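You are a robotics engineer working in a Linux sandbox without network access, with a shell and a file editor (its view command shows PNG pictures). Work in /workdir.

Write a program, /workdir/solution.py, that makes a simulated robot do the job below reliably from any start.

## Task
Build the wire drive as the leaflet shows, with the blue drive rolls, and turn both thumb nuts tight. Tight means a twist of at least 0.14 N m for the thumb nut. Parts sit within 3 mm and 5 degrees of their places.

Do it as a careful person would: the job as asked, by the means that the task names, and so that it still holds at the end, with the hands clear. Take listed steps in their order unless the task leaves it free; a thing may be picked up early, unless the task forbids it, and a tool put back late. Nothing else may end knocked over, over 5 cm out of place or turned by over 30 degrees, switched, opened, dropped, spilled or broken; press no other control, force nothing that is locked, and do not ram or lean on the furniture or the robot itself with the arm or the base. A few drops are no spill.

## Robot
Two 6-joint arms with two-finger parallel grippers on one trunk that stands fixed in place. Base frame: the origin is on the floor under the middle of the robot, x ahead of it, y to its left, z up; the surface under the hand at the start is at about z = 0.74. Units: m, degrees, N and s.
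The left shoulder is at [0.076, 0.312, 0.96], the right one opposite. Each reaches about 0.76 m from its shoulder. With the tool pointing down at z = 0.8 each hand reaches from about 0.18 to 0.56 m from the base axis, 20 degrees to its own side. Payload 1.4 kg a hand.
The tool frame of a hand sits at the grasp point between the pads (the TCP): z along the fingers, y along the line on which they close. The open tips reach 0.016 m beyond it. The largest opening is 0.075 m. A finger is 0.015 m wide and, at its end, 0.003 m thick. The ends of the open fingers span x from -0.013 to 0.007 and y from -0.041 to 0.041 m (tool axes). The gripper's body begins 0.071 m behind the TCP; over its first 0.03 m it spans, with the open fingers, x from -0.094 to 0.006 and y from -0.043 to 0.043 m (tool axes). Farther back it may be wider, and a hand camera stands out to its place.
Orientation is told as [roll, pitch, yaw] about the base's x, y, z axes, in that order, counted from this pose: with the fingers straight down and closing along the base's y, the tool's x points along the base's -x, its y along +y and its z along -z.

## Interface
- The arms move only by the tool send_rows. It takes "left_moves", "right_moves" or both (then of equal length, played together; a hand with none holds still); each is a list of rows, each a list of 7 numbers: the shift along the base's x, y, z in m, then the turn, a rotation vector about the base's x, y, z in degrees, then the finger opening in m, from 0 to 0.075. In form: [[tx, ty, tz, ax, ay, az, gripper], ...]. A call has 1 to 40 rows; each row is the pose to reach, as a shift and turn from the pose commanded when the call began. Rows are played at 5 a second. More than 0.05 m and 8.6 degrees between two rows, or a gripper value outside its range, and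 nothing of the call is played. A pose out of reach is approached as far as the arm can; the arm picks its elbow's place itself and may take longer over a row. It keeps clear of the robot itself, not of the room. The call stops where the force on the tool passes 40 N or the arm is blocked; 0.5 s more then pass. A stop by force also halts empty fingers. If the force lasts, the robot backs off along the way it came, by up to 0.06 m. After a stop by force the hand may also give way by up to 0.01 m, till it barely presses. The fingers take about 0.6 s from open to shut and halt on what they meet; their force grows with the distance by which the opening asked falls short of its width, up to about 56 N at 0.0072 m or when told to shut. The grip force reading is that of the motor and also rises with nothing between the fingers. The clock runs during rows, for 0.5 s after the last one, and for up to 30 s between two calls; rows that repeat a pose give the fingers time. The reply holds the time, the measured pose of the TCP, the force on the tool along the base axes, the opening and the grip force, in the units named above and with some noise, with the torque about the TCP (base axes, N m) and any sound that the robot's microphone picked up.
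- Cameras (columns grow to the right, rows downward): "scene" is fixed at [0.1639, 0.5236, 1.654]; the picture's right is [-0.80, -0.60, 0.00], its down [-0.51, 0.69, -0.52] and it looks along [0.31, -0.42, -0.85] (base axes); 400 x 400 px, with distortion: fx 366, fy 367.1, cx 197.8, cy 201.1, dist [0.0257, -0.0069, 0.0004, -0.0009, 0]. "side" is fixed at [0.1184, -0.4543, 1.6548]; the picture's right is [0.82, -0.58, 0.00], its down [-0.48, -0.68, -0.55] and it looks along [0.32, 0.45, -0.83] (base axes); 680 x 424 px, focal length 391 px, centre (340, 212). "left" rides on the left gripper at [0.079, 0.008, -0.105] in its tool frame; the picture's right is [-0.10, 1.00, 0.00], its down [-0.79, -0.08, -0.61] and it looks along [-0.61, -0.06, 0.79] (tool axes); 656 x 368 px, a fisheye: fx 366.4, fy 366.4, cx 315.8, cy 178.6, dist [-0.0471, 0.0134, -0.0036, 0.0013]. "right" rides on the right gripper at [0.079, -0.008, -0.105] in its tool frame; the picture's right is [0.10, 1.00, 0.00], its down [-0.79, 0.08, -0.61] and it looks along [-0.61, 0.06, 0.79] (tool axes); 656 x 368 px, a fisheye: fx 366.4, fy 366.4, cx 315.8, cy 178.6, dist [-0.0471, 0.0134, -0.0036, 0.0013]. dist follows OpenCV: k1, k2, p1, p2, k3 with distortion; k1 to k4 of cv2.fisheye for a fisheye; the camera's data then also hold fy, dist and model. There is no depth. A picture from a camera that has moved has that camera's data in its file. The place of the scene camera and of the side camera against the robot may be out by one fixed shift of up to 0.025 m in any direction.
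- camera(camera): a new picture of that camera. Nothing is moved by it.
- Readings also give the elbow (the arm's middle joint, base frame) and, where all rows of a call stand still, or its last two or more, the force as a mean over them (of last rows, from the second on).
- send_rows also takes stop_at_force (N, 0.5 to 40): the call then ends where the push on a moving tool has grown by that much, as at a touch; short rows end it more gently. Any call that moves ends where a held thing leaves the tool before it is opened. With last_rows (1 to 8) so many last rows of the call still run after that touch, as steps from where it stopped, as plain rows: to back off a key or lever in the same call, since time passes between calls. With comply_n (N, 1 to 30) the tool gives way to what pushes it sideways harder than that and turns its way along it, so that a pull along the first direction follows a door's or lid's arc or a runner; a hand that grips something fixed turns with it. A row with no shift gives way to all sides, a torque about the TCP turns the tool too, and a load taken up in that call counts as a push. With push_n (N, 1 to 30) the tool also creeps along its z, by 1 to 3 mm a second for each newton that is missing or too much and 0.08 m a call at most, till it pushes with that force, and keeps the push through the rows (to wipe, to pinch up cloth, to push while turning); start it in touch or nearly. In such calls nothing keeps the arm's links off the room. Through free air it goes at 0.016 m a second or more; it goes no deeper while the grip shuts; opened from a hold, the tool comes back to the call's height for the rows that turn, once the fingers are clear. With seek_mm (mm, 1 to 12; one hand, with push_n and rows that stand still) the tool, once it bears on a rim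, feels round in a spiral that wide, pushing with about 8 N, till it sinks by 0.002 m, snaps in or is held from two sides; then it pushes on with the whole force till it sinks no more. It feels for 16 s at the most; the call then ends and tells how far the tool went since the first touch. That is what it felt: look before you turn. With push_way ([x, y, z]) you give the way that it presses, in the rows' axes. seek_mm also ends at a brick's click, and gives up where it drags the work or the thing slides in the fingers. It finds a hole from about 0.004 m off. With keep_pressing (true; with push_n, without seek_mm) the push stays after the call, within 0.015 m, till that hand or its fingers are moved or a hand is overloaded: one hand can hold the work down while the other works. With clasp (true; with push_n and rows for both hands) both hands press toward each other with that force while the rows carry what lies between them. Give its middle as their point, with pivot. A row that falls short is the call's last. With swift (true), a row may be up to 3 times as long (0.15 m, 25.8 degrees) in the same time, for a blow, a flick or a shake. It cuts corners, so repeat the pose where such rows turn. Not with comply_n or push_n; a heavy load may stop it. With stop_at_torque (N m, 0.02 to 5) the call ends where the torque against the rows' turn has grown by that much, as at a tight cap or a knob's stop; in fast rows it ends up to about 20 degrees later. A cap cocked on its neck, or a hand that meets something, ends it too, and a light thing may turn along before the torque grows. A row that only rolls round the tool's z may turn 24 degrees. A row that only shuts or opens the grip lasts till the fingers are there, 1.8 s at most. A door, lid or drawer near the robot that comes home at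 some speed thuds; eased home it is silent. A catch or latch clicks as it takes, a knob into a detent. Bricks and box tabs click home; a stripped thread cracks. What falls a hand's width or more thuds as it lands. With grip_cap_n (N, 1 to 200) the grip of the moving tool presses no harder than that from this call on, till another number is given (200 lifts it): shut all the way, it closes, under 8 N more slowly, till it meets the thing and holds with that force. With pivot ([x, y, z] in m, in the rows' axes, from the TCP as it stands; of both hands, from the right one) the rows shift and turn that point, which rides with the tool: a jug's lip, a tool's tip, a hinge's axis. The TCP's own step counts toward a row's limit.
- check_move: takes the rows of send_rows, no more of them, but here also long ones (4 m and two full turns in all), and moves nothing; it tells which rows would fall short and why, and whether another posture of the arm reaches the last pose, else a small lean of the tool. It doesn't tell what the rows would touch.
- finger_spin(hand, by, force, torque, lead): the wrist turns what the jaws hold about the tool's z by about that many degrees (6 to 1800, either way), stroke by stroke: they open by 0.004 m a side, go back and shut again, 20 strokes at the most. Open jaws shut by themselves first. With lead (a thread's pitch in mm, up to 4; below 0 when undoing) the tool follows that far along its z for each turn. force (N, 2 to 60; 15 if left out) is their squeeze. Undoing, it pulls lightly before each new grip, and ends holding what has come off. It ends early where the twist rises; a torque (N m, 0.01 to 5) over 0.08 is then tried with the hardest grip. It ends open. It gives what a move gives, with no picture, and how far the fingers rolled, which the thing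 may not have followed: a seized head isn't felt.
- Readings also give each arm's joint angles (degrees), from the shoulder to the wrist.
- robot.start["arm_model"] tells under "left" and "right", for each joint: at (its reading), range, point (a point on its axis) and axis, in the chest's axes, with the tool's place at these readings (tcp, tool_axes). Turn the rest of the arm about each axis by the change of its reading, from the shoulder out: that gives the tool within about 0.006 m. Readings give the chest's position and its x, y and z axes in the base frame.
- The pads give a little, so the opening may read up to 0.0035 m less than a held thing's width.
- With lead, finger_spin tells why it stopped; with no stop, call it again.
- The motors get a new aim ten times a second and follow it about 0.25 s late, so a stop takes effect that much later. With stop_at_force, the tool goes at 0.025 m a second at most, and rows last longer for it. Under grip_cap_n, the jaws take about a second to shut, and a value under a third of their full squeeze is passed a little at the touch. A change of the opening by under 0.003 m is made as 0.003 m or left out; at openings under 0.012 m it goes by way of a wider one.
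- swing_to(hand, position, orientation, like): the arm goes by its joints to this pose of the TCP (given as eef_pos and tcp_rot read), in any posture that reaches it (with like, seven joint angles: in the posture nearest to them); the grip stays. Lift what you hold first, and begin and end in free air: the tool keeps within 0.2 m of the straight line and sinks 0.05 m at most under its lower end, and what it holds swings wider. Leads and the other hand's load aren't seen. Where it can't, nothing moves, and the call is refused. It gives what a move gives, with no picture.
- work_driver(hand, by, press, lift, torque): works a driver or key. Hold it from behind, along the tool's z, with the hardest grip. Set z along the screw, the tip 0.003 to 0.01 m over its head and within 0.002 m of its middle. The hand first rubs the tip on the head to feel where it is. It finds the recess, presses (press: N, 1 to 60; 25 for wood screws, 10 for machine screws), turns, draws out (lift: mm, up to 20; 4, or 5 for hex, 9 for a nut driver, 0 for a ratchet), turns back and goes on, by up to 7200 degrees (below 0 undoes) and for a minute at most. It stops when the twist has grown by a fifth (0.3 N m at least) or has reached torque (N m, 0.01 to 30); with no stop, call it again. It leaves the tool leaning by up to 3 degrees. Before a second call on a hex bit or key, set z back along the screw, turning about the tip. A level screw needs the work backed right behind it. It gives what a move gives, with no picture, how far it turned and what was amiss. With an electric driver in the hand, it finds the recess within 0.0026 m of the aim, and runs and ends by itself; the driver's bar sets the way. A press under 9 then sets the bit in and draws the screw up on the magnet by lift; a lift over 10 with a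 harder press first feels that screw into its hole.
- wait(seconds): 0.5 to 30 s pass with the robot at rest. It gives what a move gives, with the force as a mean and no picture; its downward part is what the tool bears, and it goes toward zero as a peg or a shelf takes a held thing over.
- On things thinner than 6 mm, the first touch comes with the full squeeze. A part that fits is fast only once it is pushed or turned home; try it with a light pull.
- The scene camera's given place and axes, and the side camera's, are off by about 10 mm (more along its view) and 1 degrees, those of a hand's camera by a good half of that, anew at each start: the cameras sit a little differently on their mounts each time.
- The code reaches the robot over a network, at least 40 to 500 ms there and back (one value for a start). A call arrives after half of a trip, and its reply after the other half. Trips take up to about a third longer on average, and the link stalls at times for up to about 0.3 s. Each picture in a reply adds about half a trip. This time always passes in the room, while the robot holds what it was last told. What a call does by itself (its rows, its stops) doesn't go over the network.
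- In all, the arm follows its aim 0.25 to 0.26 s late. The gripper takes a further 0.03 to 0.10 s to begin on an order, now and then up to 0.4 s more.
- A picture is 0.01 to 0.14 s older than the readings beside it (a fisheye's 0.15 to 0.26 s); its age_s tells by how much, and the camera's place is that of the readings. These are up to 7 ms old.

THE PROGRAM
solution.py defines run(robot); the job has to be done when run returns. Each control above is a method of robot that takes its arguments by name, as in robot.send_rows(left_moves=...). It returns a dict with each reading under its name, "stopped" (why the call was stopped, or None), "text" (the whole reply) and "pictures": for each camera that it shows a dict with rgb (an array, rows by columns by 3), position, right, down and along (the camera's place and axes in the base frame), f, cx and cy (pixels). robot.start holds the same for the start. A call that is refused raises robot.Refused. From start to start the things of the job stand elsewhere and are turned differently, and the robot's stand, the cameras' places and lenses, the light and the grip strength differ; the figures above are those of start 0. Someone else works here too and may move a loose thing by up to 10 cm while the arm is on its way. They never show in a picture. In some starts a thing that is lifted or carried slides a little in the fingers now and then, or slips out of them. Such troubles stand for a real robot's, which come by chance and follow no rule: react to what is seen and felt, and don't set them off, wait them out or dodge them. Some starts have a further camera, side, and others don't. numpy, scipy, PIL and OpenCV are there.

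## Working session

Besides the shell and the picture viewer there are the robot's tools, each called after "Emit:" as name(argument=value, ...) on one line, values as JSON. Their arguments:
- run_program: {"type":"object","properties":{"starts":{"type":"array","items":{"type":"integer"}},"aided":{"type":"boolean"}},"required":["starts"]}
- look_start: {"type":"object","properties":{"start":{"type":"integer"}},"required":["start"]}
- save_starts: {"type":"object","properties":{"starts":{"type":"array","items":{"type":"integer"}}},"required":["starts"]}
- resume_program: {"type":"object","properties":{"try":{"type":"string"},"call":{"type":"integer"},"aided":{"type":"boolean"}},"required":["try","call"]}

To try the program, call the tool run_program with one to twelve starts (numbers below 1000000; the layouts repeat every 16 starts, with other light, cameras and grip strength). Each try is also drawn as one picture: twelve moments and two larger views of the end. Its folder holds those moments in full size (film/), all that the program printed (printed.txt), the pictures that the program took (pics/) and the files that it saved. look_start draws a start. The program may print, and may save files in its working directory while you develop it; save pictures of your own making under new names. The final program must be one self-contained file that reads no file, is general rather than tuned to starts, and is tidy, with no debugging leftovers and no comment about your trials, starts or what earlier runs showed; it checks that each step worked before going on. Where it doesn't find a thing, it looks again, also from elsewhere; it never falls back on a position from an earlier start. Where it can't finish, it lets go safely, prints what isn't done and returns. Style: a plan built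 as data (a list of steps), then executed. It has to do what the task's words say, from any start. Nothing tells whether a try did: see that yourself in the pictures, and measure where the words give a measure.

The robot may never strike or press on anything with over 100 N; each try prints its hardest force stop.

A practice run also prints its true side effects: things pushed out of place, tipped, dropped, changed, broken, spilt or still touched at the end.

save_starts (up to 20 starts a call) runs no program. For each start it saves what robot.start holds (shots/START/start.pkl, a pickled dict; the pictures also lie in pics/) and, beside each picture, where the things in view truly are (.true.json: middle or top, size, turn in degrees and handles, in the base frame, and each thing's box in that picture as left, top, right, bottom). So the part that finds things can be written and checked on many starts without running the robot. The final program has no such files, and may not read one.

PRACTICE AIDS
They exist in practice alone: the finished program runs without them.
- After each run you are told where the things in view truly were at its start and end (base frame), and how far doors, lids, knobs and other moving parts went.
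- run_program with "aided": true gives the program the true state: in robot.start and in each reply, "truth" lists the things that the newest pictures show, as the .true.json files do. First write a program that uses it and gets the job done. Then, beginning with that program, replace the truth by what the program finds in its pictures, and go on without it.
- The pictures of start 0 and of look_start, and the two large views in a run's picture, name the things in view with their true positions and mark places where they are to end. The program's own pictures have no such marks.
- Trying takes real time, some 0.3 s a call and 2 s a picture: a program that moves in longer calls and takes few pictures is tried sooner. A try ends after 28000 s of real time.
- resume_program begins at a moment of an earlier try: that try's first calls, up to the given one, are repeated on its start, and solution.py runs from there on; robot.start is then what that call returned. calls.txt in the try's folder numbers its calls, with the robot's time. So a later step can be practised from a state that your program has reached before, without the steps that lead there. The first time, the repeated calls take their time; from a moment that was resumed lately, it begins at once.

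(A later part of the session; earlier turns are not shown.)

```bash
cd /workdir; cat src/d_view.py src/e_chain.py src/f_arm.py
```

```text
# ---------------------------------------------------------------- pictures and fitting shapes to them

class View:
    """One picture with its lens; frame is the camera's pose in the base frame."""

    def __init__(self, picture):
        self.rgb = np.asarray(picture["rgb"])[:, :, :3]
        self.size = np.array(self.rgb.shape[1::-1])
        self.focal = np.array([picture["f"], picture.get("fy") or picture["f"]], float)
        self.middle = np.array([picture["cx"], picture["cy"]], float) - 0.5
        self.fisheye = picture.get("model") == "fisheye"
        given = picture.get("dist")
        self.dist = np.zeros(5) if given is None else np.asarray(given, float)
        u, _, v = np.linalg.svd(np.array([picture[k] for k in ("right", "down", "along")], float).T)
        self.given = pose(np.asarray(picture["position"], float) * 1000, u @ v)
        self.frame = self.given
        self.covers = []
        self.tints = self._tensor = self._maps = None

    def pixels(self, points):
        """Pixels of points given in the camera's own frame."""
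        d = self.dist
        if self.fisheye:
            r = np.hypot(points[..., 0], points[..., 1]) + 1e-9
            t = np.arctan2(r, points[..., 2])
            s = t * t
            flat = points[..., :2] * (t * (1 + s * (d[0] + s * (d[1] + s * (d[2] + s * d[3])))) / r)[..., None]
        else:
            flat = points[..., :2] / np.maximum(points[..., 2:], 1e-6)
            s = np.minimum((flat ** 2).sum(-1, keepdims=True), 2.0)
            flat = flat * (1 + s * (d[0] + s * (d[1] + s * d[4])))
        return flat * self.focal + self.middle

    def project(self, points):
        return self.pixels(apply(inv(self.frame), points))

    def rays(self, pixels):
        """Directions in the base frame."""
        d = self.dist
        flat = (np.asarray(pixels, float) - self.middle) / self.focal
        bent = norm(flat, axis=-1, keepdims=True) + 1e-9
        t = bent
        for _ in range(6):
            s = t * t
            t = bent / (1 + s * (d[0] + s * (d[1] + s * (d[2] + s * d[3] if self.fisheye else d[4]))))
        t = t if self.fisheye else np.arctan(t)
        return np.concatenate([flat / bent * np.sin(t), np.cos(t)], -1) @ self.frame[:3, :3].T

    def on_level(self, pixels, z):
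        way = self.rays(pixels)
        return self.frame[:3, 3] + way * (z - self.frame[2, 3]) / np.minimum(way[..., 2:], -1e-3)

    def inside(self, pixels, margin=2):
        return np.all((pixels >= margin) & (pixels <= self.size - 1 - margin), axis=-1)

    @property
    def tensor(self):
        """Squared colour gradients (xx, xy, yy) at twice the picture's size, in units of a faint edge."""
        if self._tensor is None:
            colour = self.rgb.astype(np.float32) * np.float32(110 / np.clip(np.median(self.rgb[..., 1]), 50, 160))
            colour = cv2.transform(colour, np.float32([[0.4, 0.4, 0.2], [0.6, -0.6, 0], [0.3, 0.3, -0.6]]))
            colour = cv2.GaussianBlur(cv2.resize(colour, None, fx=2, fy=2, interpolation=cv2.INTER_CUBIC), (0, 0), 1.0)
            gx, gy = (cv2.Scharr(colour, cv2.CV_32F, *order, scale=1 / 16) for order in ((1, 0), (0, 1)))
            add = np.ones((1, 3), np.float32)
            tensor = cv2.merge([cv2.transform(a * b, add) for a, b in ((gx, gx), (gx, gy), (gy, gy))])
            grain = math.sqrt(np.percentile(tensor[::7, ::7, 0] + tensor[::7, ::7, 2], 35))
            self._tensor = tensor / np.float32((2.0 + 1.5 * grain) ** 2)
        return self._tensor

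    def strength(self, pixels, normals):
        """Gradient across the normals, and how purely it runs that way; pixels is (n, m, 2)."""
        t = cv2.remap(self.tensor, (pixels * 2 + 0.5).astype(np.float32), None, cv2.INTER_LINEAR)
        x, y = normals[:, :1], normals[:, 1:]
        across = np.maximum(t[..., 0] * x * x + 2 * t[..., 1] * x * y + t[..., 2] * y * y, 0)
        return np.sqrt(across), across / (t[..., 0] + t[..., 2] + 1e-6)

    def candidates(self, pixels, normals, reach):
        """Offsets along the normals of the edges within reach, and their weights."""
        offsets = np.arange(-reach - 0.5, reach + 0.6, 0.5)
        s, pure = self.strength(pixels[:, None] + offsets[None, :, None] * normals[:, None], normals)
        a, b, c = s[:, :-2], s[:, 1:-1], s[:, 2:]
        peak = (b > a) & (b >= c)
        fine = 0.25 * (c - a) / np.maximum(2 * b - a - c, 1e-6)
        return offsets[1:-1] + np.where(peak, fine, 0), peak * pure[:, 1:-1] ** 5 * b * b / (1 + b * b)

    @property
    def maps(self):
        """Thinned and blurred edges for each of eight directions, at half size."""
        if self._maps is None:
            t = cv2.resize(self.tensor, tuple(map(int, self.size)), interpolation=cv2.INTER_AREA)
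            total = t[..., 0] + t[..., 2] + 1e-6
            self._maps = []
            for a in np.arange(8) * math.pi / 8:
                x, y = math.cos(a), math.sin(a)
                across = t[..., 0] * x * x + 2 * t[..., 1] * x * y + t[..., 2] * y * y
                pure = (across / total) ** 2
                edge = cv2.dilate(pure ** 2 * pure * across / (3 + across), np.ones((2, 2), np.uint8), anchor=(0, 0))[::2, ::2]
                self._maps.append(cv2.GaussianBlur(edge, (0, 0), 0.9) - 0.7 * cv2.GaussianBlur(edge, (0, 0), 4))
            self._maps = np.array(self._maps)
        return self._maps


def outline(view, shape, place, others=()):
    """The shape's visible edge points: in its own frame, their pixels, the normals there, and pixels per mm."""
    to_camera = inv(view.frame) @ place
    eye = inv(to_camera)[:3, 3]
    points, tangents = shape.edges(eye)
    seen = apply(to_camera, points)
    keep = (seen[:, 2] > 5) & view.inside(view.pixels(seen), 3)
    points, tangents = points[keep], tangents[keep]
    keep = ~shape.hides(eye, points)
    for group, grow in ((others, 0.4), (view.covers, 1.2)):
        for other, where in group:
            if keep.any():
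                change = inv(where) @ place
                keep[keep] = ~other.hides(apply(change, eye), apply(change, points[keep]), grow)
    points, tangents = points[keep], tangents[keep]
    seen = apply(to_camera, points)
    pixels = view.pixels(seen)
    way = view.pixels(seen + 0.1 * tangents @ to_camera[:3, :3].T) - pixels
    length = norm(way, axis=1) + 1e-9
    return points, pixels, np.c_[-way[:, 1], way[:, 0]] / length[:, None], length * 10


def evidence(view, shape, place, others, sigma):
    """Normal equations for a small move of the shape in its own frame; its matched and its whole edge length."""
    points, pixels, normals, scale = outline(view, shape, place, others)
    if len(points) < 4:
        return np.zeros((6, 6)), np.zeros(6), 0.0, 0.0
    offsets, weights = view.candidates(pixels, normals, math.ceil(2.5 * sigma))
    weights = weights * np.exp(-offsets ** 2 / (2 * sigma ** 2))
    total = weights.sum(1)
    miss = (weights * offsets).sum(1) / (total + 1e-9)
    length = np.minimum(scale * shape.step, 5.0)
    trust = total / (total + 0.15) * length / (12 * sigma ** 2)
    to_camera = inv(view.frame) @ place
    seen = apply(to_camera, points)
    slope = np.stack([((view.pixels(seen + 0.01 * to_camera[:3, k]) - pixels) * normals).sum(1) for k in range(3)], 1) * 100
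    rows = np.hstack([slope, cross(points, slope)])
    return (rows.T * trust) @ rows, rows.T @ (trust * miss), (weights.max(1) * length).sum(), length.sum()


class Fit:
    def __init__(self, place, score, length, information):
        self.place, self.score, self.length, self.information = place, score, length, information


def belief(shifts, turns):
    """Information for standard deviations along (mm) and about (degrees) a shape's own axes."""
    return np.diag(np.r_[np.broadcast_to(shifts, 3), np.radians(np.broadcast_to(turns, 3))] ** -2.0)


def fit(views, shape, start, prior, others=(), expected=None, sigmas=(3, 2, 1.4, 1, 0.8, 0.8)):
    """Moves the shape from start until its edges lie on those of the pictures."""
    place, expected = start, start if expected is None else expected
    for sigma in sigmas:
        for _ in range(2):
            left, right, matched, length = map(sum, zip(*(evidence(v, shape, place, others, sigma) for v in views)))
            step = np.linalg.solve(left + prior, right - prior @ untwist(inv(expected) @ place))
            place = place @ twist(step)
            if step @ left @ step < 0.05:
                break
    return Fit(place, matched / max(length, 1e-6), length, left)


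def best_slides(view, shape, place, others, reach, count=3):
    """The slides of the shape's picture, within reach pixels, at which its edges match best."""
    _, pixels, normals, scale = outline(view, shape, place, others)
    if len(pixels) < 8:
        return []
    pick = slice(None, None, max(1, len(pixels) // 300))
    pixels, normals, scale = pixels[pick], normals[pick], np.minimum(scale[pick] * shape.step, 5.0)
    r = int(reach / 2) + 1
    maps = np.pad(view.maps, ((0, 0), (r, r + 1), (r, r + 1)))
    way = np.round(np.arctan2(normals[:, 1], normals[:, 0]) * 8 / math.pi).astype(int) % 8
    total = np.zeros((2 * r + 1, 2 * r + 1), np.float32)
    for k, (u, v), weight in zip(way, np.round((pixels - 0.5) / 2).astype(int), scale / scale.sum()):
        total += maps[k, v:v + 2 * r + 1, u:u + 2 * r + 1] * np.float32(weight)
    rows, columns = np.nonzero(total >= cv2.dilate(total, np.ones((5, 5), np.uint8)))
    order = np.argsort(-total[rows, columns])[:count]
    middle = pixels.mean(0)
    return [(total[rows[i], columns[i]], middle, middle + 2.0 * np.array([columns[i] - r, rows[i] - r])) for i in order]


def swung(view, place, old, new):
    """The place turned about the camera so that what showed at pixel old shows at pixel new."""
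    about = pose(view.frame[:3, 3])
    return about @ pose(axes=rot(cross(view.rays(old), view.rays(new)))) @ inv(about) @ place


def search(view, shape, guesses, reach, prior, others=(), count=3, sigmas=(4, 3, 2, 1.4, 1, 0.8)):
    """The best fit of the shape within reach pixels of any of the guesses."""
    starts = [(score, swung(view, guess, old, new)) for guess in guesses
              for score, old, new in best_slides(view, shape, guess, others, reach, 2)]
    fits = [fit([view], shape, start, prior, others, sigmas=sigmas)
            for _, start in sorted(starts, key=lambda s: -s[0])[:count]]
    return max(fits, key=lambda f: f.score, default=Fit(guesses[0], 0.0, 0.0, np.zeros((6, 6))))


def nearer(view, place, share):
    eye = view.frame[:3, 3]
    return pose(eye + share * (place[:3, 3] - eye), place)


# ---------------------------------------------------------------- an arm's joints

JOINTS = [0, 1, 3, 4, 5, 6]


class Chain:
    """The six joints of one arm: a swivel, three parallel hinges, and two wrist axes that meet."""

    def __init__(self, start, side):
        model = start["arm_model"][side]
        chest = pose(np.array(start["chest position"]) * 1000, np.array(start["chest axes"]).T)
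        self.rest = np.array(model["at"], float)[JOINTS]
        self.range = np.array(model["range"], float)[JOINTS]
        self.points = apply(chest, np.array(model["point"])[JOINTS] * 1000)
        self.axes = np.array([unit(chest[:3, :3] @ a) for a in np.array(model["axis"])[JOINTS]])
        u, _, v = np.linalg.svd(np.array(model["tool_axes"]).T)
        self.tool = chest @ pose(np.array(model["tcp"]) * 1000, u @ v)
        along = np.linalg.lstsq(np.c_[self.axes[5], -self.axes[4]], self.points[4] - self.points[5], rcond=None)[0]
        wrist = self.points[5] + along[0] * self.axes[5]
        self.wrist = apply(inv(self.tool), wrist)
        self.base = self.points[0] * (1, 1, 0)
        out = cross(self.axes[1], np.array([0, 0, 1.0]))
        joints = [complex(p[2], (p - self.base) @ out) for p in (*self.points[1:4], wrist)]
        self.shoulder, self.links = joints[0], np.abs(np.diff(joints))
        self.zero = 0.0
        self.signs = np.array([np.sign(self.axes[0, 2]), 1, 1, 1, 1, 1])
        for k in (4, 5):
            change = self.solve(self.forward(self.rest + np.eye(6)[k])) - self.solve(self.tool)
            self.signs[k] = np.sign(change[k])
        self.zero = self.rest - self.solve(self.tool)

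    def frames(self, q):
        """How each link has moved from its rest, and the joints' points and axes."""
        moved, points, axes = np.eye(4), [], []
        for point, axis, change in zip(self.points, self.axes, np.radians(q - self.rest)):
            points.append(apply(moved, point))
            axes.append(moved[:3, :3] @ axis)
            r = rot(axis * change)
            moved = moved @ pose(point - r @ point, r)
        return moved, np.array(points), np.array(axes)

    def forward(self, q):
        return self.frames(q)[0] @ self.tool

    def solve(self, tool):
        """The joint angles for a tool pose; out of reach, the elbow's angle falls below its range."""
        wrist = apply(tool, self.wrist) - self.base
        swivel = math.atan2(wrist[1], wrist[0])
        out, side = np.array([math.cos(swivel), math.sin(swivel), 0]), np.array([-math.sin(swivel), math.cos(swivel), 0])
        z = tool[:3, 2]
        last = complex(z[2], z @ out)
        span = complex(wrist[2], wrist @ out) - self.links[2] * last / abs(last) - self.shoulder
        a, b = self.links[:2]
        cosine = (abs(span) ** 2 - a * a - b * b) / (2 * a * b)
        bend = math.acos(max(cosine, -1.0)) if cosine < 1 else -math.sqrt(2 * (cosine - 1))
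        upper = np.angle(span) - math.atan2(b * math.sin(bend), a + b * math.cos(bend))
        hinge = unit(cross(side, z))
        roll = math.atan2(tool[:3, 1] @ hinge, tool[:3, 0] @ hinge)
        angles = np.degrees([swivel, upper, bend, np.angle(last) - upper - bend, math.asin(z @ side), roll])
        middle = self.range.mean(1)
        return middle + wrap(self.signs * angles + self.zero - middle)


# ---------------------------------------------------------------- moving one arm

# The joints stick within about these angles of their aim. Shaking the aim by as much lets them creep to it.
STICKING = np.array([0.28, 0.62, -0.52, 0.6, 0.4, 0.45])
FADING = (2.2, -2.0, 1.8, -1.6, 1.4, -1.2, 1.0, -0.8, 0.0, 0.0)
TABLE_HEIGHT = 740.0
LEAST_BEND = 12.0
DEGREES = np.r_[np.ones(3), np.full(3, math.pi / 180)]
# What the readings miss: the six joints' offsets, the flange's shift and turn, and the foot's shift and tilt.
USUAL_ERRORS = np.r_[0, -0.25, 0.6, 0.25, 0, 0, -1.1, 0.2, -4.0, 0, 0.15, 0, 0, 0, -4, 0, -0.95]
ERROR_SPREADS = np.r_[0.6, 0.5, 0.6, 2.8, 2.0, 1.6, 1.3, 0.9, 1.0, 0.25, 0.25, 0.2, 11, 4, 4, 0.35, 0.3]


class Trouble(Exception):
    """A step did not work out."""


def read_pose(reply, side):
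    roll, pitch, yaw = reply[side + "_tcp_rot"]
    return pose(np.array(reply[side + "_eef_pos"]) * 1000, turn("z", yaw) @ turn("y", pitch) @ turn("x", roll) @ DOWN)


def pointing(yaw, tilt):
    """The tool pointing down, then tipped away from its camera and turned about the upright."""
    return turn("z", yaw) @ turn("y", -tilt) @ DOWN


def mount_of(view, tool, opening):
    """The camera's true pose in the tool's frame, from where the fingers show in its picture."""
    view.frame = given = inv(tool) @ view.given
    shape, fits = hand_shape(round(opening)), []
    for depth in (-14, -7, 0, 7, 14):
        place = pose(given[:3, 2] * depth)
        for _, old, new in best_slides(view, shape, place, (), 50, 2):
            start = pose(place[:3, 3] + (view.rays(new) - view.rays(old)) * 110)
            fits.append(fit([view], shape, start, belief(7, 0.35), expected=np.eye(4), sigmas=(4, 3, 2, 1.4, 1, 0.8)))
    return inv(max(fits, key=lambda f: f.score).place) @ given


def flex(angles):
    """How far the joints give under the arm's weight beyond what their motors read."""
    upper, fore, hand = np.sin(np.radians(np.cumsum(angles[1:4])))
    return np.array([0, 0.67 * upper + 0.39 * fore + 0.12 * hand, -0.48 * fore - 0.15 * hand, 0.7 * hand, 0, 0])


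class Arm:
    """Moves the tool to true poses, making up for the joints' friction and for the errors of their readings."""

    def __init__(self, robot, side, start):
        self.robot, self.side = robot, side
        self.chain = Chain(start, side)
        self.set_errors(USUAL_ERRORS)
        self.sag = np.array([0, -0.2, -0.12, 0, 0, 0])
        self.update(start)
        self.command = self.read
        self.outward = 1 if side == "left" else -1
        self.home = self.polar(40 * self.outward, 270, TABLE_HEIGHT + 250, 0)
        self.asked = min(self.opening, 75.0)
        self.lens = View(start["pictures"][side])
        self.mount = mount_of(self.lens, self.read, self.opening)

    def polar(self, bearing, radius, height, tilt):
        """The tool's pose this far from the arm's foot, facing away from it."""
        return pose(apply(pose(self.chain.base, turn("z", bearing)), (radius, 0, height)), pointing(bearing, tilt))

    def update(self, reply):
        self.reply = reply
        self.read = read_pose(reply, self.side)
        self.opening = reply[self.side + "_opening"] * 1000
        self.moment = np.array(reply[self.side + "_moment"], float)

    def foot(self, errors):
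        middle = self.chain.base + (0, 0, TABLE_HEIGHT + 130)
        return pose(middle) @ twist(np.r_[errors[12:], 0] * DEGREES) @ pose(-middle)

    def true(self, angles, errors):
        """The tool's pose at these readings."""
        return self.foot(errors) @ self.chain.forward(angles + errors[:6] + flex(angles)) @ twist(errors[6:12] * DEGREES)

    def angles(self, tool):
        """The readings at which the tool truly has this pose."""
        q = self.chain.solve(self.from_foot @ tool @ self.from_flange) - self.errors[:6]
        return q - flex(q - flex(q))

    def drawn_in(self, tool):
        """The pose, moved toward the arm's foot as far as it takes to bring it within reach."""
        inward = pose(unit((self.chain.base - tool[:3, 3]) * (1, 1, 0)) * 2)
        for _ in range(100):
            if self.angles(tool)[2] > LEAST_BEND:
                break
            tool = inward @ tool
        return tool

    def set_errors(self, errors):
        self.errors, self.from_foot, self.from_flange = errors, inv(self.foot(errors)), inv(twist(errors[6:12] * DEGREES))

    @property
    def tool(self):
        return self.true(self.chain.solve(self.read), self.errors)

    @property
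    def aim(self):
        return self.true(self.chain.solve(self.command) - self.sag, self.errors)

    def look(self):
        view = View(self.robot.camera(camera=self.side)["pictures"][self.side])
        view.arm, view.angles, view.hand = self, self.chain.solve(self.read), hand_shape(round(self.opening))
        return self.placed(view)

    def placed(self, view):
        """Sets the view's pose by what is now known of the arm."""
        view.tool = self.true(view.angles, self.errors)
        view.frame = view.tool @ self.mount
        view.covers = [(view.hand, view.tool)]
        return view

    def play(self, tools, shakes=(), opening=None, **options):
        """Sends the poses as rows, the last of them shaken."""
        self.asked = self.asked if opening is None else float(np.clip(opening, 0, 75))
        shakes = np.r_[np.zeros(len(tools) - len(shakes)), shakes]
        low, high = (self.chain.range + (2, -2)).T
        size = 3 if options.get("swift") else 1
        last, commands = self.chain.solve(self.command), [self.command]
        for tool, shake in zip(tools, shakes):
            q = np.clip(self.angles(tool) + self.sag + STICKING * shake, low + (0, 0, 5, 0, 0, 0), high)
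            for count in itertools.count(1):
                steps = commands[-1:] + [self.chain.forward(last + (q - last) * (k + 1) / count) for k in range(count)]
                if all(norm((b - a)[:3, 3]) < 48 * size and angle(b @ inv(a)) < 8.4 * size for a, b in zip(steps, steps[1:])):
                    break
            last, commands = q, commands + steps[1:]
        del commands[0]
        for first in range(0, len(commands), 40):
            part = commands[first:first + 40]
            rows = [[*((c[:3, 3] - self.command[:3, 3]) / 1000).tolist(),
                     *np.degrees(rotvec(c @ inv(self.command))).tolist(), self.asked / 1000] for c in part]
            self.update(self.robot.send_rows(**{self.side + "_moves": rows}, **options))
            self.command = part[-1]
            if self.reply["stopped"] or "out of reach" in self.reply["text"]:
                self.command = self.read
                return False
        return True

    def way(self, *goals, step=40.0, begin=None):
        """Poses along straight lines that bend round the arm's own foot, turning as the joints do."""
        here, tools = self.aim if begin is None else begin, []
        for goal in goals:
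            a, b = self.angles(here), self.angles(goal)
            turned = sum(angle(self.chain.forward(a + (b - a) * (k + 1) / 4) @ inv(self.chain.forward(a + (b - a) * k / 4)))
                         for k in range(4))
            count = max(math.ceil(norm(goal[:3, 3] - here[:3, 3]) / step), math.ceil(turned / 6.5),
                        math.ceil(np.abs(b - a).max() / 9), 1)
            least = min(330, *(norm((end[:3, 3] - self.chain.base)[:2]) for end in (here, goal)))
            for share in np.arange(1, count) / count:
                point = here[:3, 3] + share * (goal[:3, 3] - here[:3, 3]) - self.chain.base
                point[:2] *= max(1, least / norm(point[:2]))
                tools.append(pose(point + self.chain.base, self.true(a + share * (b - a), self.errors)))
            tools.append(goal)
            here = goal
        return tools

    def go(self, *goals, opening=None, step=40.0, ending=(0, 0, 0)):
        if not self.play(self.way(*goals, step=step) + [goals[-1]] * (len(ending) + 1), ending, opening):
            raise Trouble("the %s arm stopped short: %s" % (self.side, self.reply["stopped"] or "out of reach"))

    def settle(self, *goals, step=40.0):
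        """Goes there and comes to rest in the middle of the friction, so that further small moves are exact."""
        self.go(*goals, step=step, ending=FADING)
        self.sag += 0.3 * np.clip(self.chain.solve(self.command) - self.chain.solve(self.read) - self.sag, -0.4, 0.4)

    def grip(self, opening, **options):
        self.play([self.aim], opening=opening, **options)
```

```bash
cd /workdir; cat src/g_find.py src/h_bench.py src/i_grips.py
```

```text
# ---------------------------------------------------------------- finding things on the green mat

SURE, LIKELY = 0.45, 0.32


def tints(view):
    """Per pixel, against the mat: the logarithms of red / green, of blue / green and of the brightness."""
    if view.tints is None:
        logs = np.log(cv2.GaussianBlur(view.rgb.astype(np.float32), (0, 0), 0.7) + 4)
        raw = np.dstack([logs[..., 0] - logs[..., 1], logs[..., 2] - logs[..., 1], logs[..., 1]])
        sample = raw[::3, ::3].reshape(-1, 3)
        green = -(sample[:, 0] + sample[:, 1]) / 2
        sample = sample[(green > 0.13) & (green < 0.33) & (sample[:, 0] < -0.02) & (sample[:, 1] < -0.08) & (sample[:, 2] > 3.6)]
        view.tints = raw - np.float32(np.median(sample, axis=0) if len(sample) > 200 else (-0.2, -0.25, 4.6))
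    return view.tints


def plate_guesses(views, count=3):
    """Likely places of the plate, best first: a grey rectangle with mat all round. It may lie the other way round."""
    cell = 4.0
    xs, ys = np.arange(60, 900, cell), np.arange(-760, 760, cell)
    grid = np.dstack([*np.meshgrid(xs, ys), np.full((len(ys), len(xs)), TABLE_HEIGHT - TABLE)])
    grey, mat, seen = np.zeros((3,) + grid.shape[:2], np.float32)
    for view in views:
        u, v, light = cv2.split(tints(view))
        pixels = view.project(grid).astype(np.float32)
        free = view.inside(pixels) & (apply(inv(view.frame), grid)[..., 2] > 50)
        for shape, place in view.covers:
            free[free] = ~shape.hides(apply(inv(place), view.frame[:3, 3]), apply(inv(place), grid[free]), 1.0)
        free &= cv2.remap(light, pixels, None, cv2.INTER_LINEAR) > -0.6
        for total, mask in ((grey, (np.hypot(u - 0.3, v - 0.13) < 0.16) & (light < 0.85)), (mat, np.hypot(u, v) < 0.12)):
            total += free * cv2.remap(mask.astype(np.float32), pixels, None, cv2.INTER_LINEAR)
        seen += free
    grey, mat = (2 * grey - seen) / (seen + 0.2), (mat - 0.7 * grey) / (seen + 0.2)
    x, y = np.meshgrid(*[np.arange(-40, 41) * cell] * 2)
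    yaws, scores = np.arange(-180, 0, 5), []
    for a in np.radians(yaws):
        out = np.maximum(np.abs(x * math.cos(a) + y * math.sin(a)) - 88, np.abs(y * math.cos(a) - x * math.sin(a)) - 60)
        inner, rim = np.float32(out < 0), np.float32((out > 0) & (out < 30))
        scores.append(cv2.filter2D(grey, -1, inner / inner.sum()) + cv2.filter2D(mat, -1, rim / rim.sum()))
    best, guesses = np.max(scores, axis=0), []
    for _ in range(count):
        row, column = np.unravel_index(best.argmax(), best.shape)
        guesses.append(pose(grid[row, column], turn("z", yaws[np.argmax([s[row, column] for s in scores])])))
        best[norm(grid - grid[row, column], axis=2) < 100] = -9
    return guesses


def colours(view, solids):
    """The colour of every second pixel; HIDDEN where the hand or one of the solids shows."""
    u, v, light = cv2.split(np.ascontiguousarray(tints(view)[::2, ::2]))
    grey, gold = np.hypot(u - 0.28, v - 0.1) < 0.2, (v < -0.4) & (u > 0.1)
    tests = {MAT: (np.hypot(u, v) < 0.12) & (light > -1.1), BLUE: (v > 0.36) & (u < 0.2), GREEN: (u < -0.25) & (v < -0.1),
             RED: (u > 0.85), YELLOW: gold & (light > 0.1), BRASS: gold, STEEL: grey & (light > -0.55), BLACK: grey | (light < -1.1)}
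    labels = np.select(list(tests.values()), list(tests), OTHER).astype(np.uint8)
    pixels = np.dstack(np.meshgrid(*(np.arange(1, n, 4) for n in view.size)))
    hidden = np.zeros(pixels.shape[:2], bool)
    for shape, place in list(view.covers) + list(solids):
        hidden |= silhouette(view, shape, place, pixels, 2.0)
    labels[cv2.resize(hidden.astype(np.uint8), labels.shape[::-1], interpolation=cv2.INTER_NEAREST) > 0] = HIDDEN
    return labels


def silhouette(view, shape, place, pixels, grow=0.0):
    back = inv(place)
    eye = apply(back, view.frame[:3, 3])
    return shape.hides(eye, eye + 2000 * view.rays(pixels.reshape(-1, 2)) @ back[:3, :3].T, grow).reshape(pixels.shape[:-1])


class Survey:
    """What several pictures show of the table round the plate, leaving out the solids that are known."""

    CELL = 4.0

    def __init__(self, views, plate, solids):
        self.views, self.plate, self.solids = views, plate, solids
        self.labels = [colours(view, solids) for view in views]
        self.cells = np.dstack(np.meshgrid(np.arange(-580, 581, self.CELL), np.arange(-320, 421, self.CELL)))

    def shares(self, height):
        """Per colour and cell at this height, the weight of the pictures that show that colour there."""
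        points = apply(self.plate, np.dstack([self.cells, np.full(self.cells.shape[:2], TABLE + height)]))
        total = np.zeros((HIDDEN,) + points.shape[:2], np.float32)
        for view, labels in zip(self.views, self.labels):
            seen = apply(inv(view.frame), points)
            found = cv2.remap(labels, (view.pixels(seen) / 2).astype(np.float32), None, cv2.INTER_NEAREST, borderValue=HIDDEN)
            weight = np.where(seen[..., 2] > 0, (300 / norm(seen, axis=2)) ** 3, 0)
            total += (found == np.arange(HIDDEN)[:, None, None]) * weight.astype(np.float32)
        return total

    def leaflet(self):
        """Its foot is a straight edge of its own length at which the mat ends."""
        shares = self.shares(0)
        mat = (np.minimum(4 * shares[MAT], shares.sum(0)) * 2 - shares.sum(0)) / (shares.sum(0) + 0.03)
        x, y = np.meshgrid(*[np.arange(-64, 65) * self.CELL] * 2)
        yaws, scores = np.arange(-30, 31, 2), []
        for a in np.radians(yaws):
            side, back = np.abs(x * math.cos(a) + y * math.sin(a)) - 210, y * math.cos(a) - x * math.sin(a)
            paper = np.float32((side < 0) & (back > 0) & (back < 40))
            rim = np.float32((side < 30) & (back > -24) & (back < 40)) - paper
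            scores.append(cv2.filter2D(mat, -1, rim / rim.sum() - paper / paper.sum()) * (self.cells[..., 1] > 70))
        k, row, column = np.unravel_index(np.argmax(scores), np.shape(scores))
        guess = self.plate @ shift(*self.cells[row, column], TABLE) @ turn("z", yaws[k])
        return upright(fit(self.views, LEAFLET, guess, belief((15, 8, 1), (0.2, 0.2, 2)), self.solids, sigmas=(5, 3, 2)).place)

    def bare(self):
        """Points near the plate that have mat, or loose things on it, all round them."""
        shares = self.shares(0)
        mat = np.uint8(shares[MAT] > 0.5 * shares.sum(0))
        mat = cv2.erode(cv2.morphologyEx(mat, cv2.MORPH_CLOSE, np.ones((21, 21), np.uint8)), np.ones((17, 17), np.uint8))
        cells = self.cells[::10, ::10][mat[::10, ::10] > 0]
        return apply(self.plate, [(*cell, TABLE) for cell in cells if norm(cell) < 330] or np.zeros((0, 3)))

    def spots(self, shares, colours):
        """Places on the table where a patch of these colours stands out, the plainest first."""
        share = shares[list(colours)].sum(0) / (shares.sum(0) + 0.03)
        around = cv2.GaussianBlur(shares[MAT] / (shares.sum(0) + 0.03), (0, 0), 10)
        peak = cv2.GaussianBlur(share, (0, 0), 1.8) - cv2.GaussianBlur(share, (0, 0), 8)
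        tops = (peak >= cv2.dilate(peak, np.ones((11, 11), np.uint8))) & (peak > 0.1) & (around > 0.2)
        return [apply(self.plate, (*cell, TABLE)) for cell in self.cells[tops][np.argsort(-peak[tops])]]

    def shown(self, k, points):
        """The share of the points that picture k shows."""
        seen = apply(inv(self.views[k].frame), points)
        pixels = self.views[k].pixels(seen)
        free = self.views[k].inside(pixels) & (seen[:, 2] > 0)
        free[free] = self.labels[k][tuple((pixels[free, ::-1] / 2).astype(int).T)] != HIDDEN
        return free.mean()

    def best_views(self, point, count):
        def worth(k):
            eye = self.views[k].frame[:3, 3]
            around = point + 25 * np.array(list(itertools.product((-1, 0, 1), (-1, 0, 1), (0, 1))))
            return self.shown(k, around) ** 3 * max(eye[2] - point[2], 1) ** 0.5 / norm(eye - point) ** 2.5

        order = sorted(range(len(self.views)), key=worth, reverse=True)[:count]
        return [k for k in order if worth(k) > 0.2 * worth(order[0])]

    def match(self, kind, point, poses):
        """Those of the poses, slid about near the point, whose silhouettes cover the most of the kind's colours."""
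        slides = np.dstack(np.meshgrid(*[np.arange(-32, 33, 2.0)] * 2))
        middle = point + (0, 0, kind.shape.centre[2])
        places = [pose(point - apply(p, kind.shape.centre) * (1, 1, 0)) @ p for p in poses]
        totals, areas = np.zeros((len(poses),) + slides.shape[:2]), np.zeros(len(poses))
        for k in self.best_views(point, 3):
            view, worth = self.views[k], kind.worth[self.labels[k]]
            centre = view.project(middle)
            scale = view.focal[0] / norm(view.frame[:3, 3] - middle)
            r = int(kind.shape.radius * scale * 0.62) + 3
            moves = (view.project(middle + np.dstack([slides, 0 * slides[..., 0]])) - centre) / 2
            reach = int(np.abs(moves).max()) + 2
            patch = cv2.getRectSubPix(np.pad(worth, 1), (2 * (r + reach) + 1,) * 2, tuple(centre / 2 + 1))
            pixels = centre + 2.0 * np.dstack(np.meshgrid(*[np.arange(-r, r + 1)] * 2))
            for n, place in enumerate(places):
                inner = silhouette(view, kind.shape, place, pixels).astype(np.float32)
                rim = cv2.dilate(inner, np.ones((5, 5), np.uint8)) - inner
                answer = cv2.matchTemplate(patch, inner, cv2.TM_CCORR) - 0.5 * cv2.matchTemplate(np.maximum(patch, 0), rim, cv2.TM_CCORR)
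                totals[n] += cv2.remap(answer, (moves + reach).astype(np.float32), None, cv2.INTER_LINEAR)
                areas[n] += inner.sum()
        tops = totals.reshape(len(poses), -1)
        return [(tops[n].max() / max(areas[n], 1), tops[n].max(), shift(*slides.reshape(-1, 2)[tops[n].argmax()]) @ places[n])
                for n in np.argsort(-tops.max(1))]

    def identify(self, kind, point, poses):
        """The thing of this kind that best explains what shows at the point, with its score; or None."""
        matches, things = self.match(kind, point, poses), []
        for fill, cover, place in matches[:4]:
            if fill > 0.2 and cover > 0.8 * matches[0][1]:
                fits = [search(self.views[k], kind.shape, [place], 5, belief((4, 4, 2), (0.5, 0.5, 8)), self.solids, 1, (2.5, 1.6, 1))
                        for k in self.best_views(apply(place, kind.shape.centre * (1, 1, 0)), 3)]
                fits = sorted(fits, key=lambda f: -f.score * min(1, f.length / 100))[:2]
                if fits:
                    things.append(Thing(kind, fits[0].place, np.mean([f.score for f in fits]) + 0.3 * (fill - 0.65)))
        return max(things, key=lambda thing: thing.score, default=None)

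    def things(self, wanted):
        """The most likely places of things of the wanted kinds."""
        shares, found = self.shares(8), []
        for kind in (k for k in KINDS if k in wanted):
            poses = [turn("z", a) for a in ((0,) if kind.round else range(0, kind.period, 15))]
            for point in self.spots(shares, (YELLOW, BRASS) if kind.colours[0] in (YELLOW, BRASS) else kind.colours[:1])[:10]:
                sure = [t for t in found if t.score > SURE]
                if sum(t.kind is kind for t in sure) < wanted.count(kind) and not any(t.covers(point) for t in sure):
                    found += filter(None, [self.identify(kind, point, poses)])
        chosen = []
        for thing in sorted(found, key=lambda t: -t.score):
            room = sum(t.kind is thing.kind for t in chosen) < wanted.count(thing.kind)
            if room and not any(t.covers(thing.middle) or thing.covers(t.middle) for t in chosen):
                chosen.append(thing)
        return chosen


# ---------------------------------------------------------------- what is known of the bench

class Bench:
    """The plate, the loose things and the fitted ones, and the arms' errors as they show against the plate."""

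    def __init__(self, arms):
        self.arms = arms
        self.plate = self.leaflet = None
        self.sights, self.loose, self.fitted, self.bare = [], [], {}, []

    def assembly(self, plate=None, without=None):
        plate = self.plate if plate is None else plate
        return [(PLATE, plate)] + [(t.kind.shape, plate @ t.place) for t in self.fitted.values() if t is not without]

    def fixtures(self):
        return [(PLATFORM, np.eye(4))] + ([] if self.leaflet is None else [(LEAFLET, self.leaflet)])

    def solids(self, without=None):
        loose = [(t.kind.shape, t.place) for t in self.loose if t is not without and not t.lost]
        return self.assembly(without=without) + self.fixtures() + loose

    def add_sight(self, view, found):
        """Takes in one more view of the plate, and fits the plate's place and both arms' errors to all of them."""
        weight = inv(inv(found.information + belief(50, 20)) * 2 + inv(belief(0.3, 0.1)))
        self.plate = self.plate if self.sights else upright(found.place)
        self.sights.append((view.arm, view.angles, inv(found.place) @ view.tool, weight))
        state = np.r_[self.plate[:3, 3], heading(self.plate), np.concatenate([arm.errors for arm in self.arms])]
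        usual = np.r_[0, 0, TABLE_HEIGHT - TABLE, 0, np.tile(USUAL_ERRORS, len(self.arms))]
        prior = np.r_[0, 0, 1.5 ** -2, 0, np.tile(ERROR_SPREADS ** -2.0, len(self.arms))]
        size = len(USUAL_ERRORS)
        for round_ in range(3):
            left, right = np.diag(prior), -prior * (state - usual)
            for arm, angles, seen, weight in self.sights:
                own = np.r_[0:4, 4 + size * self.arms.index(arm) + np.arange(size)]

                def miss(x):
                    return untwist(seen @ inv(arm.true(angles, x[4:])) @ pose(x[:3], turn("z", x[3])))

                now = miss(state[own])
                slope = np.array([miss(state[own] + 0.01 * e) - now for e in np.eye(4 + size)]).T * 100
                trust = weight / (1 + now @ weight @ now / 40) if round_ else weight
                left[np.ix_(own, own)] += slope.T @ trust @ slope
                right[own] -= slope.T @ trust @ now
            state = state + np.linalg.solve(left, right)
        self.plate = pose(state[:3], turn("z", state[3]))
        for arm, errors in zip(self.arms, state[4:].reshape(-1, size)):
            arm.set_errors(errors)

    def room(self, points, without=None, enough=20.0):
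        """The least distance of the points from the table and from all that stands on it or hangs over it."""
        least = min(enough, points[:, 2].min() - (self.plate[2, 3] + TABLE) + 6)
        low, high = points.min(0), points.max(0)
        for shape, place in self.solids(without):
            centre = apply(place, shape.centre)
            if norm(centre - np.clip(centre, low, high)) < shape.radius + enough:
                near = points[norm(points - centre, axis=1) < shape.radius + enough]
                if len(near):
                    doubt = 12 * (shape is LEAFLET) + 5 * (shape is PLATFORM)
                    least = min(least, shape.distance(apply(inv(place), near)).min() - doubt)
        return least

    def route(self, arm, goal, cloud):
        """The corners of the lowest way up, across and down on which these points of the tool keep clear."""
        routes = []
        for pull, level in itertools.product((0, 90, 180), TABLE_HEIGHT + np.array([62, 100, 116, 145, 185, 235])):
            first, last = (arm.drawn_in(shift(z=max(0, level - apply(end, cloud)[:, 2].min())) @ end) for end in (arm.aim, goal))
            across = arm.way(last, begin=first, step=20)
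            middle = across[len(across) // 2]
            corners = [first] + [pose(unit((arm.chain.base - middle[:3, 3]) * (1, 1, 0)) * pull) @ middle] * (pull > 0) + [last]
            tools = [first] + arm.way(*corners[1:], begin=first, step=20)
            routes.append((min(self.room(apply(tool, cloud)) for tool in tools), corners))
            if routes[-1][0] > 14:
                break
        return max(routes, key=lambda route: route[0])[1]

    def travel(self, arm, goal, opening=None, load=None):
        """Sends the other arm home, then takes this one over all that is in the way to the goal."""
        for other in self.arms:
            if other is not arm and norm(other.aim[:3, 3] - other.home[:3, 3]) > 30:
                self.move(other, other.home)
        self.move(arm, goal, opening, load)

    def move(self, arm, goal, opening=None, load=None):
        cloud = hand_cloud(round(max(arm.opening, opening or 0)))
        if load is not None:
            cloud = np.vstack([cloud, apply(load.held, load.thing.kind.shape.skin[::3])])
        corners = []
        for corner in self.route(arm, goal, cloud):
            if min(norm(corner[:3, 3] - end[:3, 3]) for end in (arm.aim, goal)) > 3:
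                corners += [corner] * 3
        arm.go(*corners, goal, opening=opening, step=40.0 if load is None else 24.0)


# ---------------------------------------------------------------- choosing arm and grip

TILTS = (-24, -16, -8, 0, 8, 16, 24, 32, 40, 46, 52)
PICKING_GAP, PLACING_GAP = 14, 7


class Grip:
    """The tool's pose in a part's frame. Grips of one style differ only by a turn that the part doesn't show."""

    def __init__(self, kind, closing, tilt, floor):
        tool = pointing(closing, tilt)
        tips, pad = apply(tool, ((7, 0, TIP), (-3, 0, TIP))), apply(tool, (1, 0, 12))
        self.tool = shift(kind.hold[0] - pad[0], kind.hold[1] - pad[1], floor - tips[:, 2].min()) @ tool
        self.closing, self.tilt, self.floor, self.width = closing, tilt, floor, kind.widths[closing]
        self.style = (tilt, floor, 0 if kind.round else closing)
        self.cost = ((tilt - 10) / 22) ** 2 + (floor - kind.floors[0]) / 6


@functools.lru_cache(maxsize=None)
def grips_of(kind):
    """The grips in which only the pads touch the part."""
    grips = [Grip(kind, *choice) for choice in itertools.product(kind.widths, TILTS, kind.floors)]
    return [grip for grip in grips if all(kind.shape.distance(apply(grip.tool, hand_cloud(round(grip.width + gap)))).min() > 0.9
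                                          for gap in (5, PICKING_GAP))]


def strain(arm, tool):
    """How awkward this pose is for the arm: 0 is easy, from 1 on it is out of bounds."""
    q = arm.angles(tool)
    margin = np.r_[np.delete(q - arm.chain.range[:, 0], 2), arm.chain.range[:, 1] - q].min()
    wrist = apply(tool, arm.chain.wrist) - arm.chain.base
    return max(0.0, (48 - q[2]) / (48 - LEAST_BEND), (22 - margin) / 18, (260 - norm(wrist[:2])) / 100)


def effort(arm, tool):
    worst, q = strain(arm, tool), arm.angles(tool)
    return math.inf if worst >= 1 else 3 * worst ** 2 + (q[5] / 110) ** 2 + (max(0, 90 - q[2]) / 70) ** 2


def cost_of(bench, arm, tool, opening, without):
    """The effort of this pose, and more where the hand comes near to something, there or on its way up."""
    cost = effort(arm, tool)
    if cost == math.inf:
        return cost
    cloud = hand_cloud(round(opening))
    tools = [shift(z=rise) @ tool for rise in (0, 12, 25)] + [arm.drawn_in(shift(z=rise) @ tool) for rise in (50, 90)]
    room = bench.room(np.vstack([apply(t, cloud) for t in tools]), without, 7.0)
    return math.inf if room < 0.8 else cost + (7 - room) ** 2 / 10


def holds(bench, thing, place, gap):
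    """The arms and grips that can hold the thing at this place, as (cost, arm, grip), best first."""
    costs = [(cost_of(bench, arm, place @ grip.tool, grip.width + gap, thing) + grip.cost / 2, arm, grip)
             for arm in bench.arms for grip in grips_of(thing.kind)]
    return sorted((c for c in costs if c[0] < math.inf), key=lambda c: c[0])


class Way:
    """One carry: this arm takes the thing with this grip and brings it to the end, which is its seat if final."""

    def __init__(self, cost, arm, grip, thing, end, final=True):
        self.cost, self.arm, self.grip, self.thing, self.end, self.final = cost, arm, grip, thing, end, final


def direct_ways(thing, end, takes, puts):
    best = {(arm, grip.style): (cost, grip) for cost, arm, grip in reversed(puts)}
    return [Way(cost + best[arm, grip.style][0], arm, grip, thing, end @ turn("z", best[arm, grip.style][1].closing - grip.closing))
            for cost, arm, grip in takes if (arm, grip.style) in best]


def free_places(bench, thing):
    """Places and turns in which the thing would stand on bare mat, well clear of all else."""
    kind = thing.kind
    around = 34 + kind.shape.radius
    ring = np.array([(r * math.cos(a), r * math.sin(a), 20) for r in (around / 2, around) for a in np.arange(16) * math.pi / 8])
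    return [pose(point, thing.place) @ turn("z", yaw) @ pose(-kind.shape.centre * (1, 1, 0))
            for point in bench.bare if bench.room(point + ring, thing) > 2 for yaw in range(0, 360, 45)]


def relay_ways(bench, thing, takes, puts):
    """Ways to set the thing down where one of the grips in puts can take it up again."""
    def varied(options):
        return list({(arm, grip.tilt, grip.closing // 90): (cost, arm, grip) for cost, arm, grip in reversed(options[:80])}.values())

    def best(options, place):
        return min(((cost + effort(arm, place @ grip.tool), cost, arm, grip) for cost, arm, grip in options), key=lambda o: o[0])

    takes, puts = (sorted(varied(options), key=lambda o: o[0])[:8] for options in (takes, puts))
    legs = sorted(((best(takes, place), best(puts, place), place) for place in free_places(bench, thing)),
                  key=lambda leg: leg[0][0] + leg[1][0] + norm(leg[2][:2, 3] - thing.place[:2, 3]) / 500)
    return [Way(sum(cost + cost_of(bench, arm, place @ grip.tool, grip.width + PICKING_GAP, thing) for _, cost, arm, grip in (first, last)),
                first[2], first[3], thing, place, False) for first, last, place in legs[:20]]


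def best_way(bench, things, seat, relay):
    """The easiest way to bring one of the things to the seat, by way of the mat where that is much easier."""
    ways, options = [], []
    for thing in things:
        takes, puts = holds(bench, thing, thing.place, PICKING_GAP), holds(bench, thing, seat, PLACING_GAP)
        ways += direct_ways(thing, seat, takes, puts)
        options += [(thing, takes, puts)] * bool(takes and puts)
    least = min((way.cost for way in ways), default=math.inf)
    for thing, takes, puts in options:
        if least == math.inf or relay and takes[0][0] + puts[0][0] + 2.5 < least:
            ways += [way for way in relay_ways(bench, thing, takes, puts) if way.cost + 2.5 < least]
    return min(ways, key=lambda way: way.cost, default=None)
```

```bash
cd /workdir; cat src/j_scout.py src/k_plan.py
```

```text
# ---------------------------------------------------------------- looking round

def bearing(arm, point):
    x, y = point[:2] - arm.chain.base[:2]
    return math.degrees(math.atan2(y, x))


def viewpoint(target, yaw, tilt, distance):
    """The tool's pose from which its camera sees the target beside the fingers, from this far."""
    tool = pointing(yaw, tilt)
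    return pose(target - apply(tool, (79 - 0.45 * distance, 0, -105 + 0.89 * distance)), tool)


class Scout:
    """Finds the plate, the leaflet and the loose things with the hands' cameras."""

    def __init__(self, bench):
        self.bench, self.views = bench, []

    def look_from(self, arm, tool):
        self.bench.travel(arm, tool, opening=75)
        self.views.append(arm.look())
        return self.views[-1]

    def survey(self, solids):
        return Survey([view.arm.placed(view) for view in self.views], self.bench.plate, solids)

    def guesses(self, pictures):
        """Where the plate may be: by each fixed camera, then by a sweep of the hands."""
        for name in ("scene", "side"):
            if name in pictures:
                yield from plate_guesses([View(pictures[name])])
        for arm, side in itertools.product(self.bench.arms, (70, 35, 0, -30)):
            self.look_from(arm, arm.polar(side * arm.outward, 280, TABLE_HEIGHT + 250, 10))
        yield from plate_guesses(self.views)

    def find_plate(self, pictures):
        """Returns the arm that saw it."""
        bench = self.bench
        for guess in self.guesses(pictures):
            bench.plate = guess
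            arm = min(bench.arms, key=lambda a: norm(guess[:3, 3] - a.chain.base))
            tilt = np.clip(math.degrees(math.atan2(norm((guess[:3, 3] - arm.chain.base)[:2]) - 200, 290)) - 27, 0, 35)
            view = self.look_from(arm, arm.polar(np.clip(bearing(arm, guess[:3, 3]), -90, 90), 280, TABLE_HEIGHT + 250, tilt))
            starts = [nearer(view, guess, k) @ turn("z", a + b) for a in (0, 180) for b in (-8, 0, 8) for k in (0.9, 1, 1.1)]
            found = fit([view], PLATE, search(view, PLATE, starts, 70, belief(30, 6), count=6).place, belief(30, 6))
            LOG("first", found.score, found.place[:3, 3], heading(found.place), lean(found.place))
            if found.score > 0.35 and found.length > 400:
                bench.add_sight(view, found)
                return arm
        raise Trouble("the plate was not found")

    def calibrate(self, arm):
        """Looks at the plate in five postures that differ as much as they can."""
        bench, centre = self.bench, self.bench.plate[:3, 3]
        tools = [viewpoint(centre, bearing(arm, centre) + yaw, tilt, distance)
                 for yaw in range(-75, 76, 15) for tilt in (0, 10, 20, 30, 38) for distance in (230, 260, 300)]
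        options = [(tool, arm.angles(tool)) for tool in tools if strain(arm, tool) < 0.67 and tool[2, 3] > centre[2] + 85]
        chosen = sorted(options, key=lambda o: strain(arm, o[0]) + abs(o[1][5]) / 100 - o[0][2, 3] / 200)[:1]
        while 0 < len(chosen) < 5:
            chosen.append(max(options, key=lambda o: min(norm((o[1] - q) * (2, 2, 1, 1, 1, 0.5)) for _, q in chosen)))
        for tool, _ in chosen[:1] + sorted(chosen[1:], key=lambda o: o[1][5]):
            view = self.look_from(arm, tool)
            found = search(view, PLATE, [bench.plate], 60, belief(10, 3))
            LOG("calibrate", arm.side, found.score, untwist(inv(bench.plate) @ found.place) / DEGREES)
            if found.score > 0.3:
                bench.add_sight(view, found)

    def covered(self, arm, tool, cells):
        """Which of the points the arm's camera shows well from this pose."""
        frame = tool @ arm.mount
        seen = apply(inv(frame), cells)
        good = arm.lens.inside(arm.lens.pixels(seen), 15) & (norm(seen, axis=1) < 500) & (seen[:, 2] > 0)
        for shape, place in [(hand_shape(75), tool)] + self.bench.assembly() + self.bench.fixtures():
            good[good] = ~shape.hides(apply(inv(place), frame[:3, 3]), apply(inv(place), cells[good]), 4)
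        return good

    def table_points(self):
        """The table's points round the plate that an arm can reach."""
        cells = apply(self.bench.plate, [(x, y, TABLE + 10) for x in range(-500, 501, 20) for y in range(-260, 321, 20)])
        reach = np.min([norm((cells - arm.chain.base)[:, :2], axis=1) for arm in self.bench.arms], axis=0)
        return cells[(reach > 150) & (reach < 720)]

    def tour(self, arms, cells, enough):
        """Poses from which the arms add the most to what the pictures show of these points, in a handy order."""
        options = []
        for arm, side, (radius, height, tilt) in itertools.product(
                arms, range(-48, 109, 12), ((230, 250, -24), (290, 250, -10), (330, 250, 3), (420, 225, 8))):
            tool = arm.polar(side * arm.outward, radius, TABLE_HEIGHT + height, tilt)
            if strain(arm, tool) < 0.85 and self.bench.room(apply(tool, hand_cloud(75))) > 15:
                options.append((arm, tool, self.covered(arm, tool, cells)))
        worth = 0.25 ** sum((self.covered(view.arm, view.tool, cells) for view in self.views), np.zeros(len(cells)))
        chosen = []
        while options and len(chosen) < 12:
            arm, tool, good = options.pop(int(np.argmax([worth @ option[2] for option in options])))
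            if worth @ good < enough * len(cells):
                break
            worth[good] *= 0.25
            chosen.append((arm, tool))
        return sorted(chosen, key=lambda c: (arms.index(c[0]), bearing(c[0], c[1][:3, 3]) * c[0].outward))

    def take_stock(self, pictures):
        """Finds the plate, learns the arms' errors against it, and finds all else that is on the table."""
        bench = self.bench
        first = self.find_plate(pictures)
        arms = sorted(bench.arms, key=lambda arm: arm is not first)
        for k, arm in enumerate(arms):
            self.calibrate(arm)
            bench.leaflet = self.survey(bench.assembly()).leaflet()
            for _, tool in (stop for stop in self.tour(arms[k:], self.table_points(), 0.02) if stop[0] is arm):
                self.look_from(arm, tool)
        bench.leaflet = self.survey(bench.assembly()).leaflet()
        survey = self.survey(bench.solids())
        bench.bare = survey.bare()
        bench.loose = [Thing(kind, bench.plate) for kind in KINDS for _ in range(kind.count)]
        for thing in bench.loose:
            thing.lost = True
        self.enter_finds(survey)
        LOG("stock", self)
        self.views = []

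    def enter_finds(self, survey):
        """Gives the lost things the places that the survey finds for them; they stay lost where it is doubtful."""
        lost = [thing for thing in self.bench.loose if thing.lost]
        for found in survey.things([thing.kind for thing in lost]):
            thing = min((t for t in lost if t.kind is found.kind), key=lambda t: norm(t.middle - found.middle))
            lost.remove(thing)
            if not found.kind.round and found.kind.period < 360 and abs(heading(inv(thing.place) @ found.place)) > 90:
                found.place = found.place @ turn("z", 180)
            LOG("found", found.kind.name, found.score, found.place[:3, 3], heading(found.place))
            if found.score > LIKELY or thing.place is self.bench.plate:
                thing.place, thing.lost = found.place, found.score <= LIKELY

    def find_lost(self):
        """Looks for the lost things, first where they were last and then ever farther afield."""
        bench, cells = self.bench, self.table_points()
        for reach, enough in ((130, 0.12), (260, 0.05), (2000, 0.02), (2000, 0.004)):
            lost = [thing for thing in bench.loose if thing.lost]
            if not lost:
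                break
            near = cells[np.min([norm((cells - thing.middle)[:, :2], axis=1) for thing in lost], axis=0) < reach]
            for arm, tool in self.tour(bench.arms, near, enough) if len(near) else ():
                self.look_from(arm, tool)
            if self.views:
                self.enter_finds(self.survey(bench.solids()))
        self.views = []
        bench.loose = [thing for thing in bench.loose if not (thing.lost and thing.kind is YELLOW_ROLL)]
        for thing in bench.loose:
            if thing.lost:
                raise Trouble("a %s was not found" % thing.kind.name)

    def confirm(self, view, target):
        """Makes sure that the target and its neighbours are still where they were seen."""
        bench = self.bench
        survey = Survey([view], bench.plate, bench.assembly() + bench.fixtures())
        for thing in bench.loose:
            shown = survey.shown(0, apply(thing.place, thing.kind.shape.skin[::5]))
            if norm(thing.middle - target.middle) < 140 and shown > (0.4 if thing is target else 0.9):
                fill, _, place = survey.match(thing.kind, thing.middle - (0, 0, thing.kind.shape.centre[2]), [pose(axes=thing.place)])[0]
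                LOG("confirm", thing.kind.name, shown, fill, (place - thing.place)[:2, 3])
                thing.lost = fill < 0.2 or norm((place - thing.place)[:2, 3]) > 17
        if any(thing.lost for thing in bench.loose):
            raise Trouble("something has been moved")


# ---------------------------------------------------------------- the plan, in the leaflet's order

class Step:
    """What to do with which part: its seat on the plate, and how high over the seat it first meets its pin or pocket.

    A part with a swing goes on turned by that many degrees and is then swung shut.
    """

    def __init__(self, action, label, kind, seat, entry, swing=0.0):
        self.action, self.label, self.kind, self.seat, self.entry, self.swing = action, label, kind, seat, entry, swing


PLAN = [
    Step("fit", "small gear", SMALL_GEAR, shift(*SMALL_PIN, 0), 14.5),
    Step("fit", "left large gear", LARGE_GEAR, shift(*STUDS[0], 0), 28.1),
    Step("fit", "right large gear", LARGE_GEAR, shift(*STUDS[1], 0), 28.1),
    Step("fit", "left blue roll", BLUE_ROLL, shift(*STUDS[0], 8.3), 11.7),
    Step("fit", "right blue roll", BLUE_ROLL, shift(*STUDS[1], 8.3), 11.7),
    Step("start", "left thumb nut", NUT, shift(*STUDS[0], 20.3), 7.8),
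    Step("tighten", "left thumb nut", NUT, shift(*STUDS[0], 20.3), 7.8),
    Step("start", "right thumb nut", NUT, shift(*STUDS[1], 20.3), 7.8),
    Step("tighten", "right thumb nut", NUT, shift(*STUDS[1], 20.3), 7.8),
    Step("fit", "middle guide", MIDDLE_GUIDE, shift(*MIDDLE_POCKET, -6.5), 6.5),
    Step("fit", "inlet guide", INLET_GUIDE, shift(*INLET_POCKET, -6.5), 6.5),
    Step("fit", "left pressure arm", LEFT_ARM, shift(*ARM_PINS[0], 0), 28.9, -5.0),
    Step("fit", "right pressure arm", RIGHT_ARM, shift(*ARM_PINS[1], 0), 28.9, 5.0),
    Step("fit", "left tensioner", TENSIONER, shift(*SIDE_PINS[0], 0), 21.0),
    Step("fit", "right tensioner", TENSIONER, shift(*SIDE_PINS[1], 0), 21.0),
]
```

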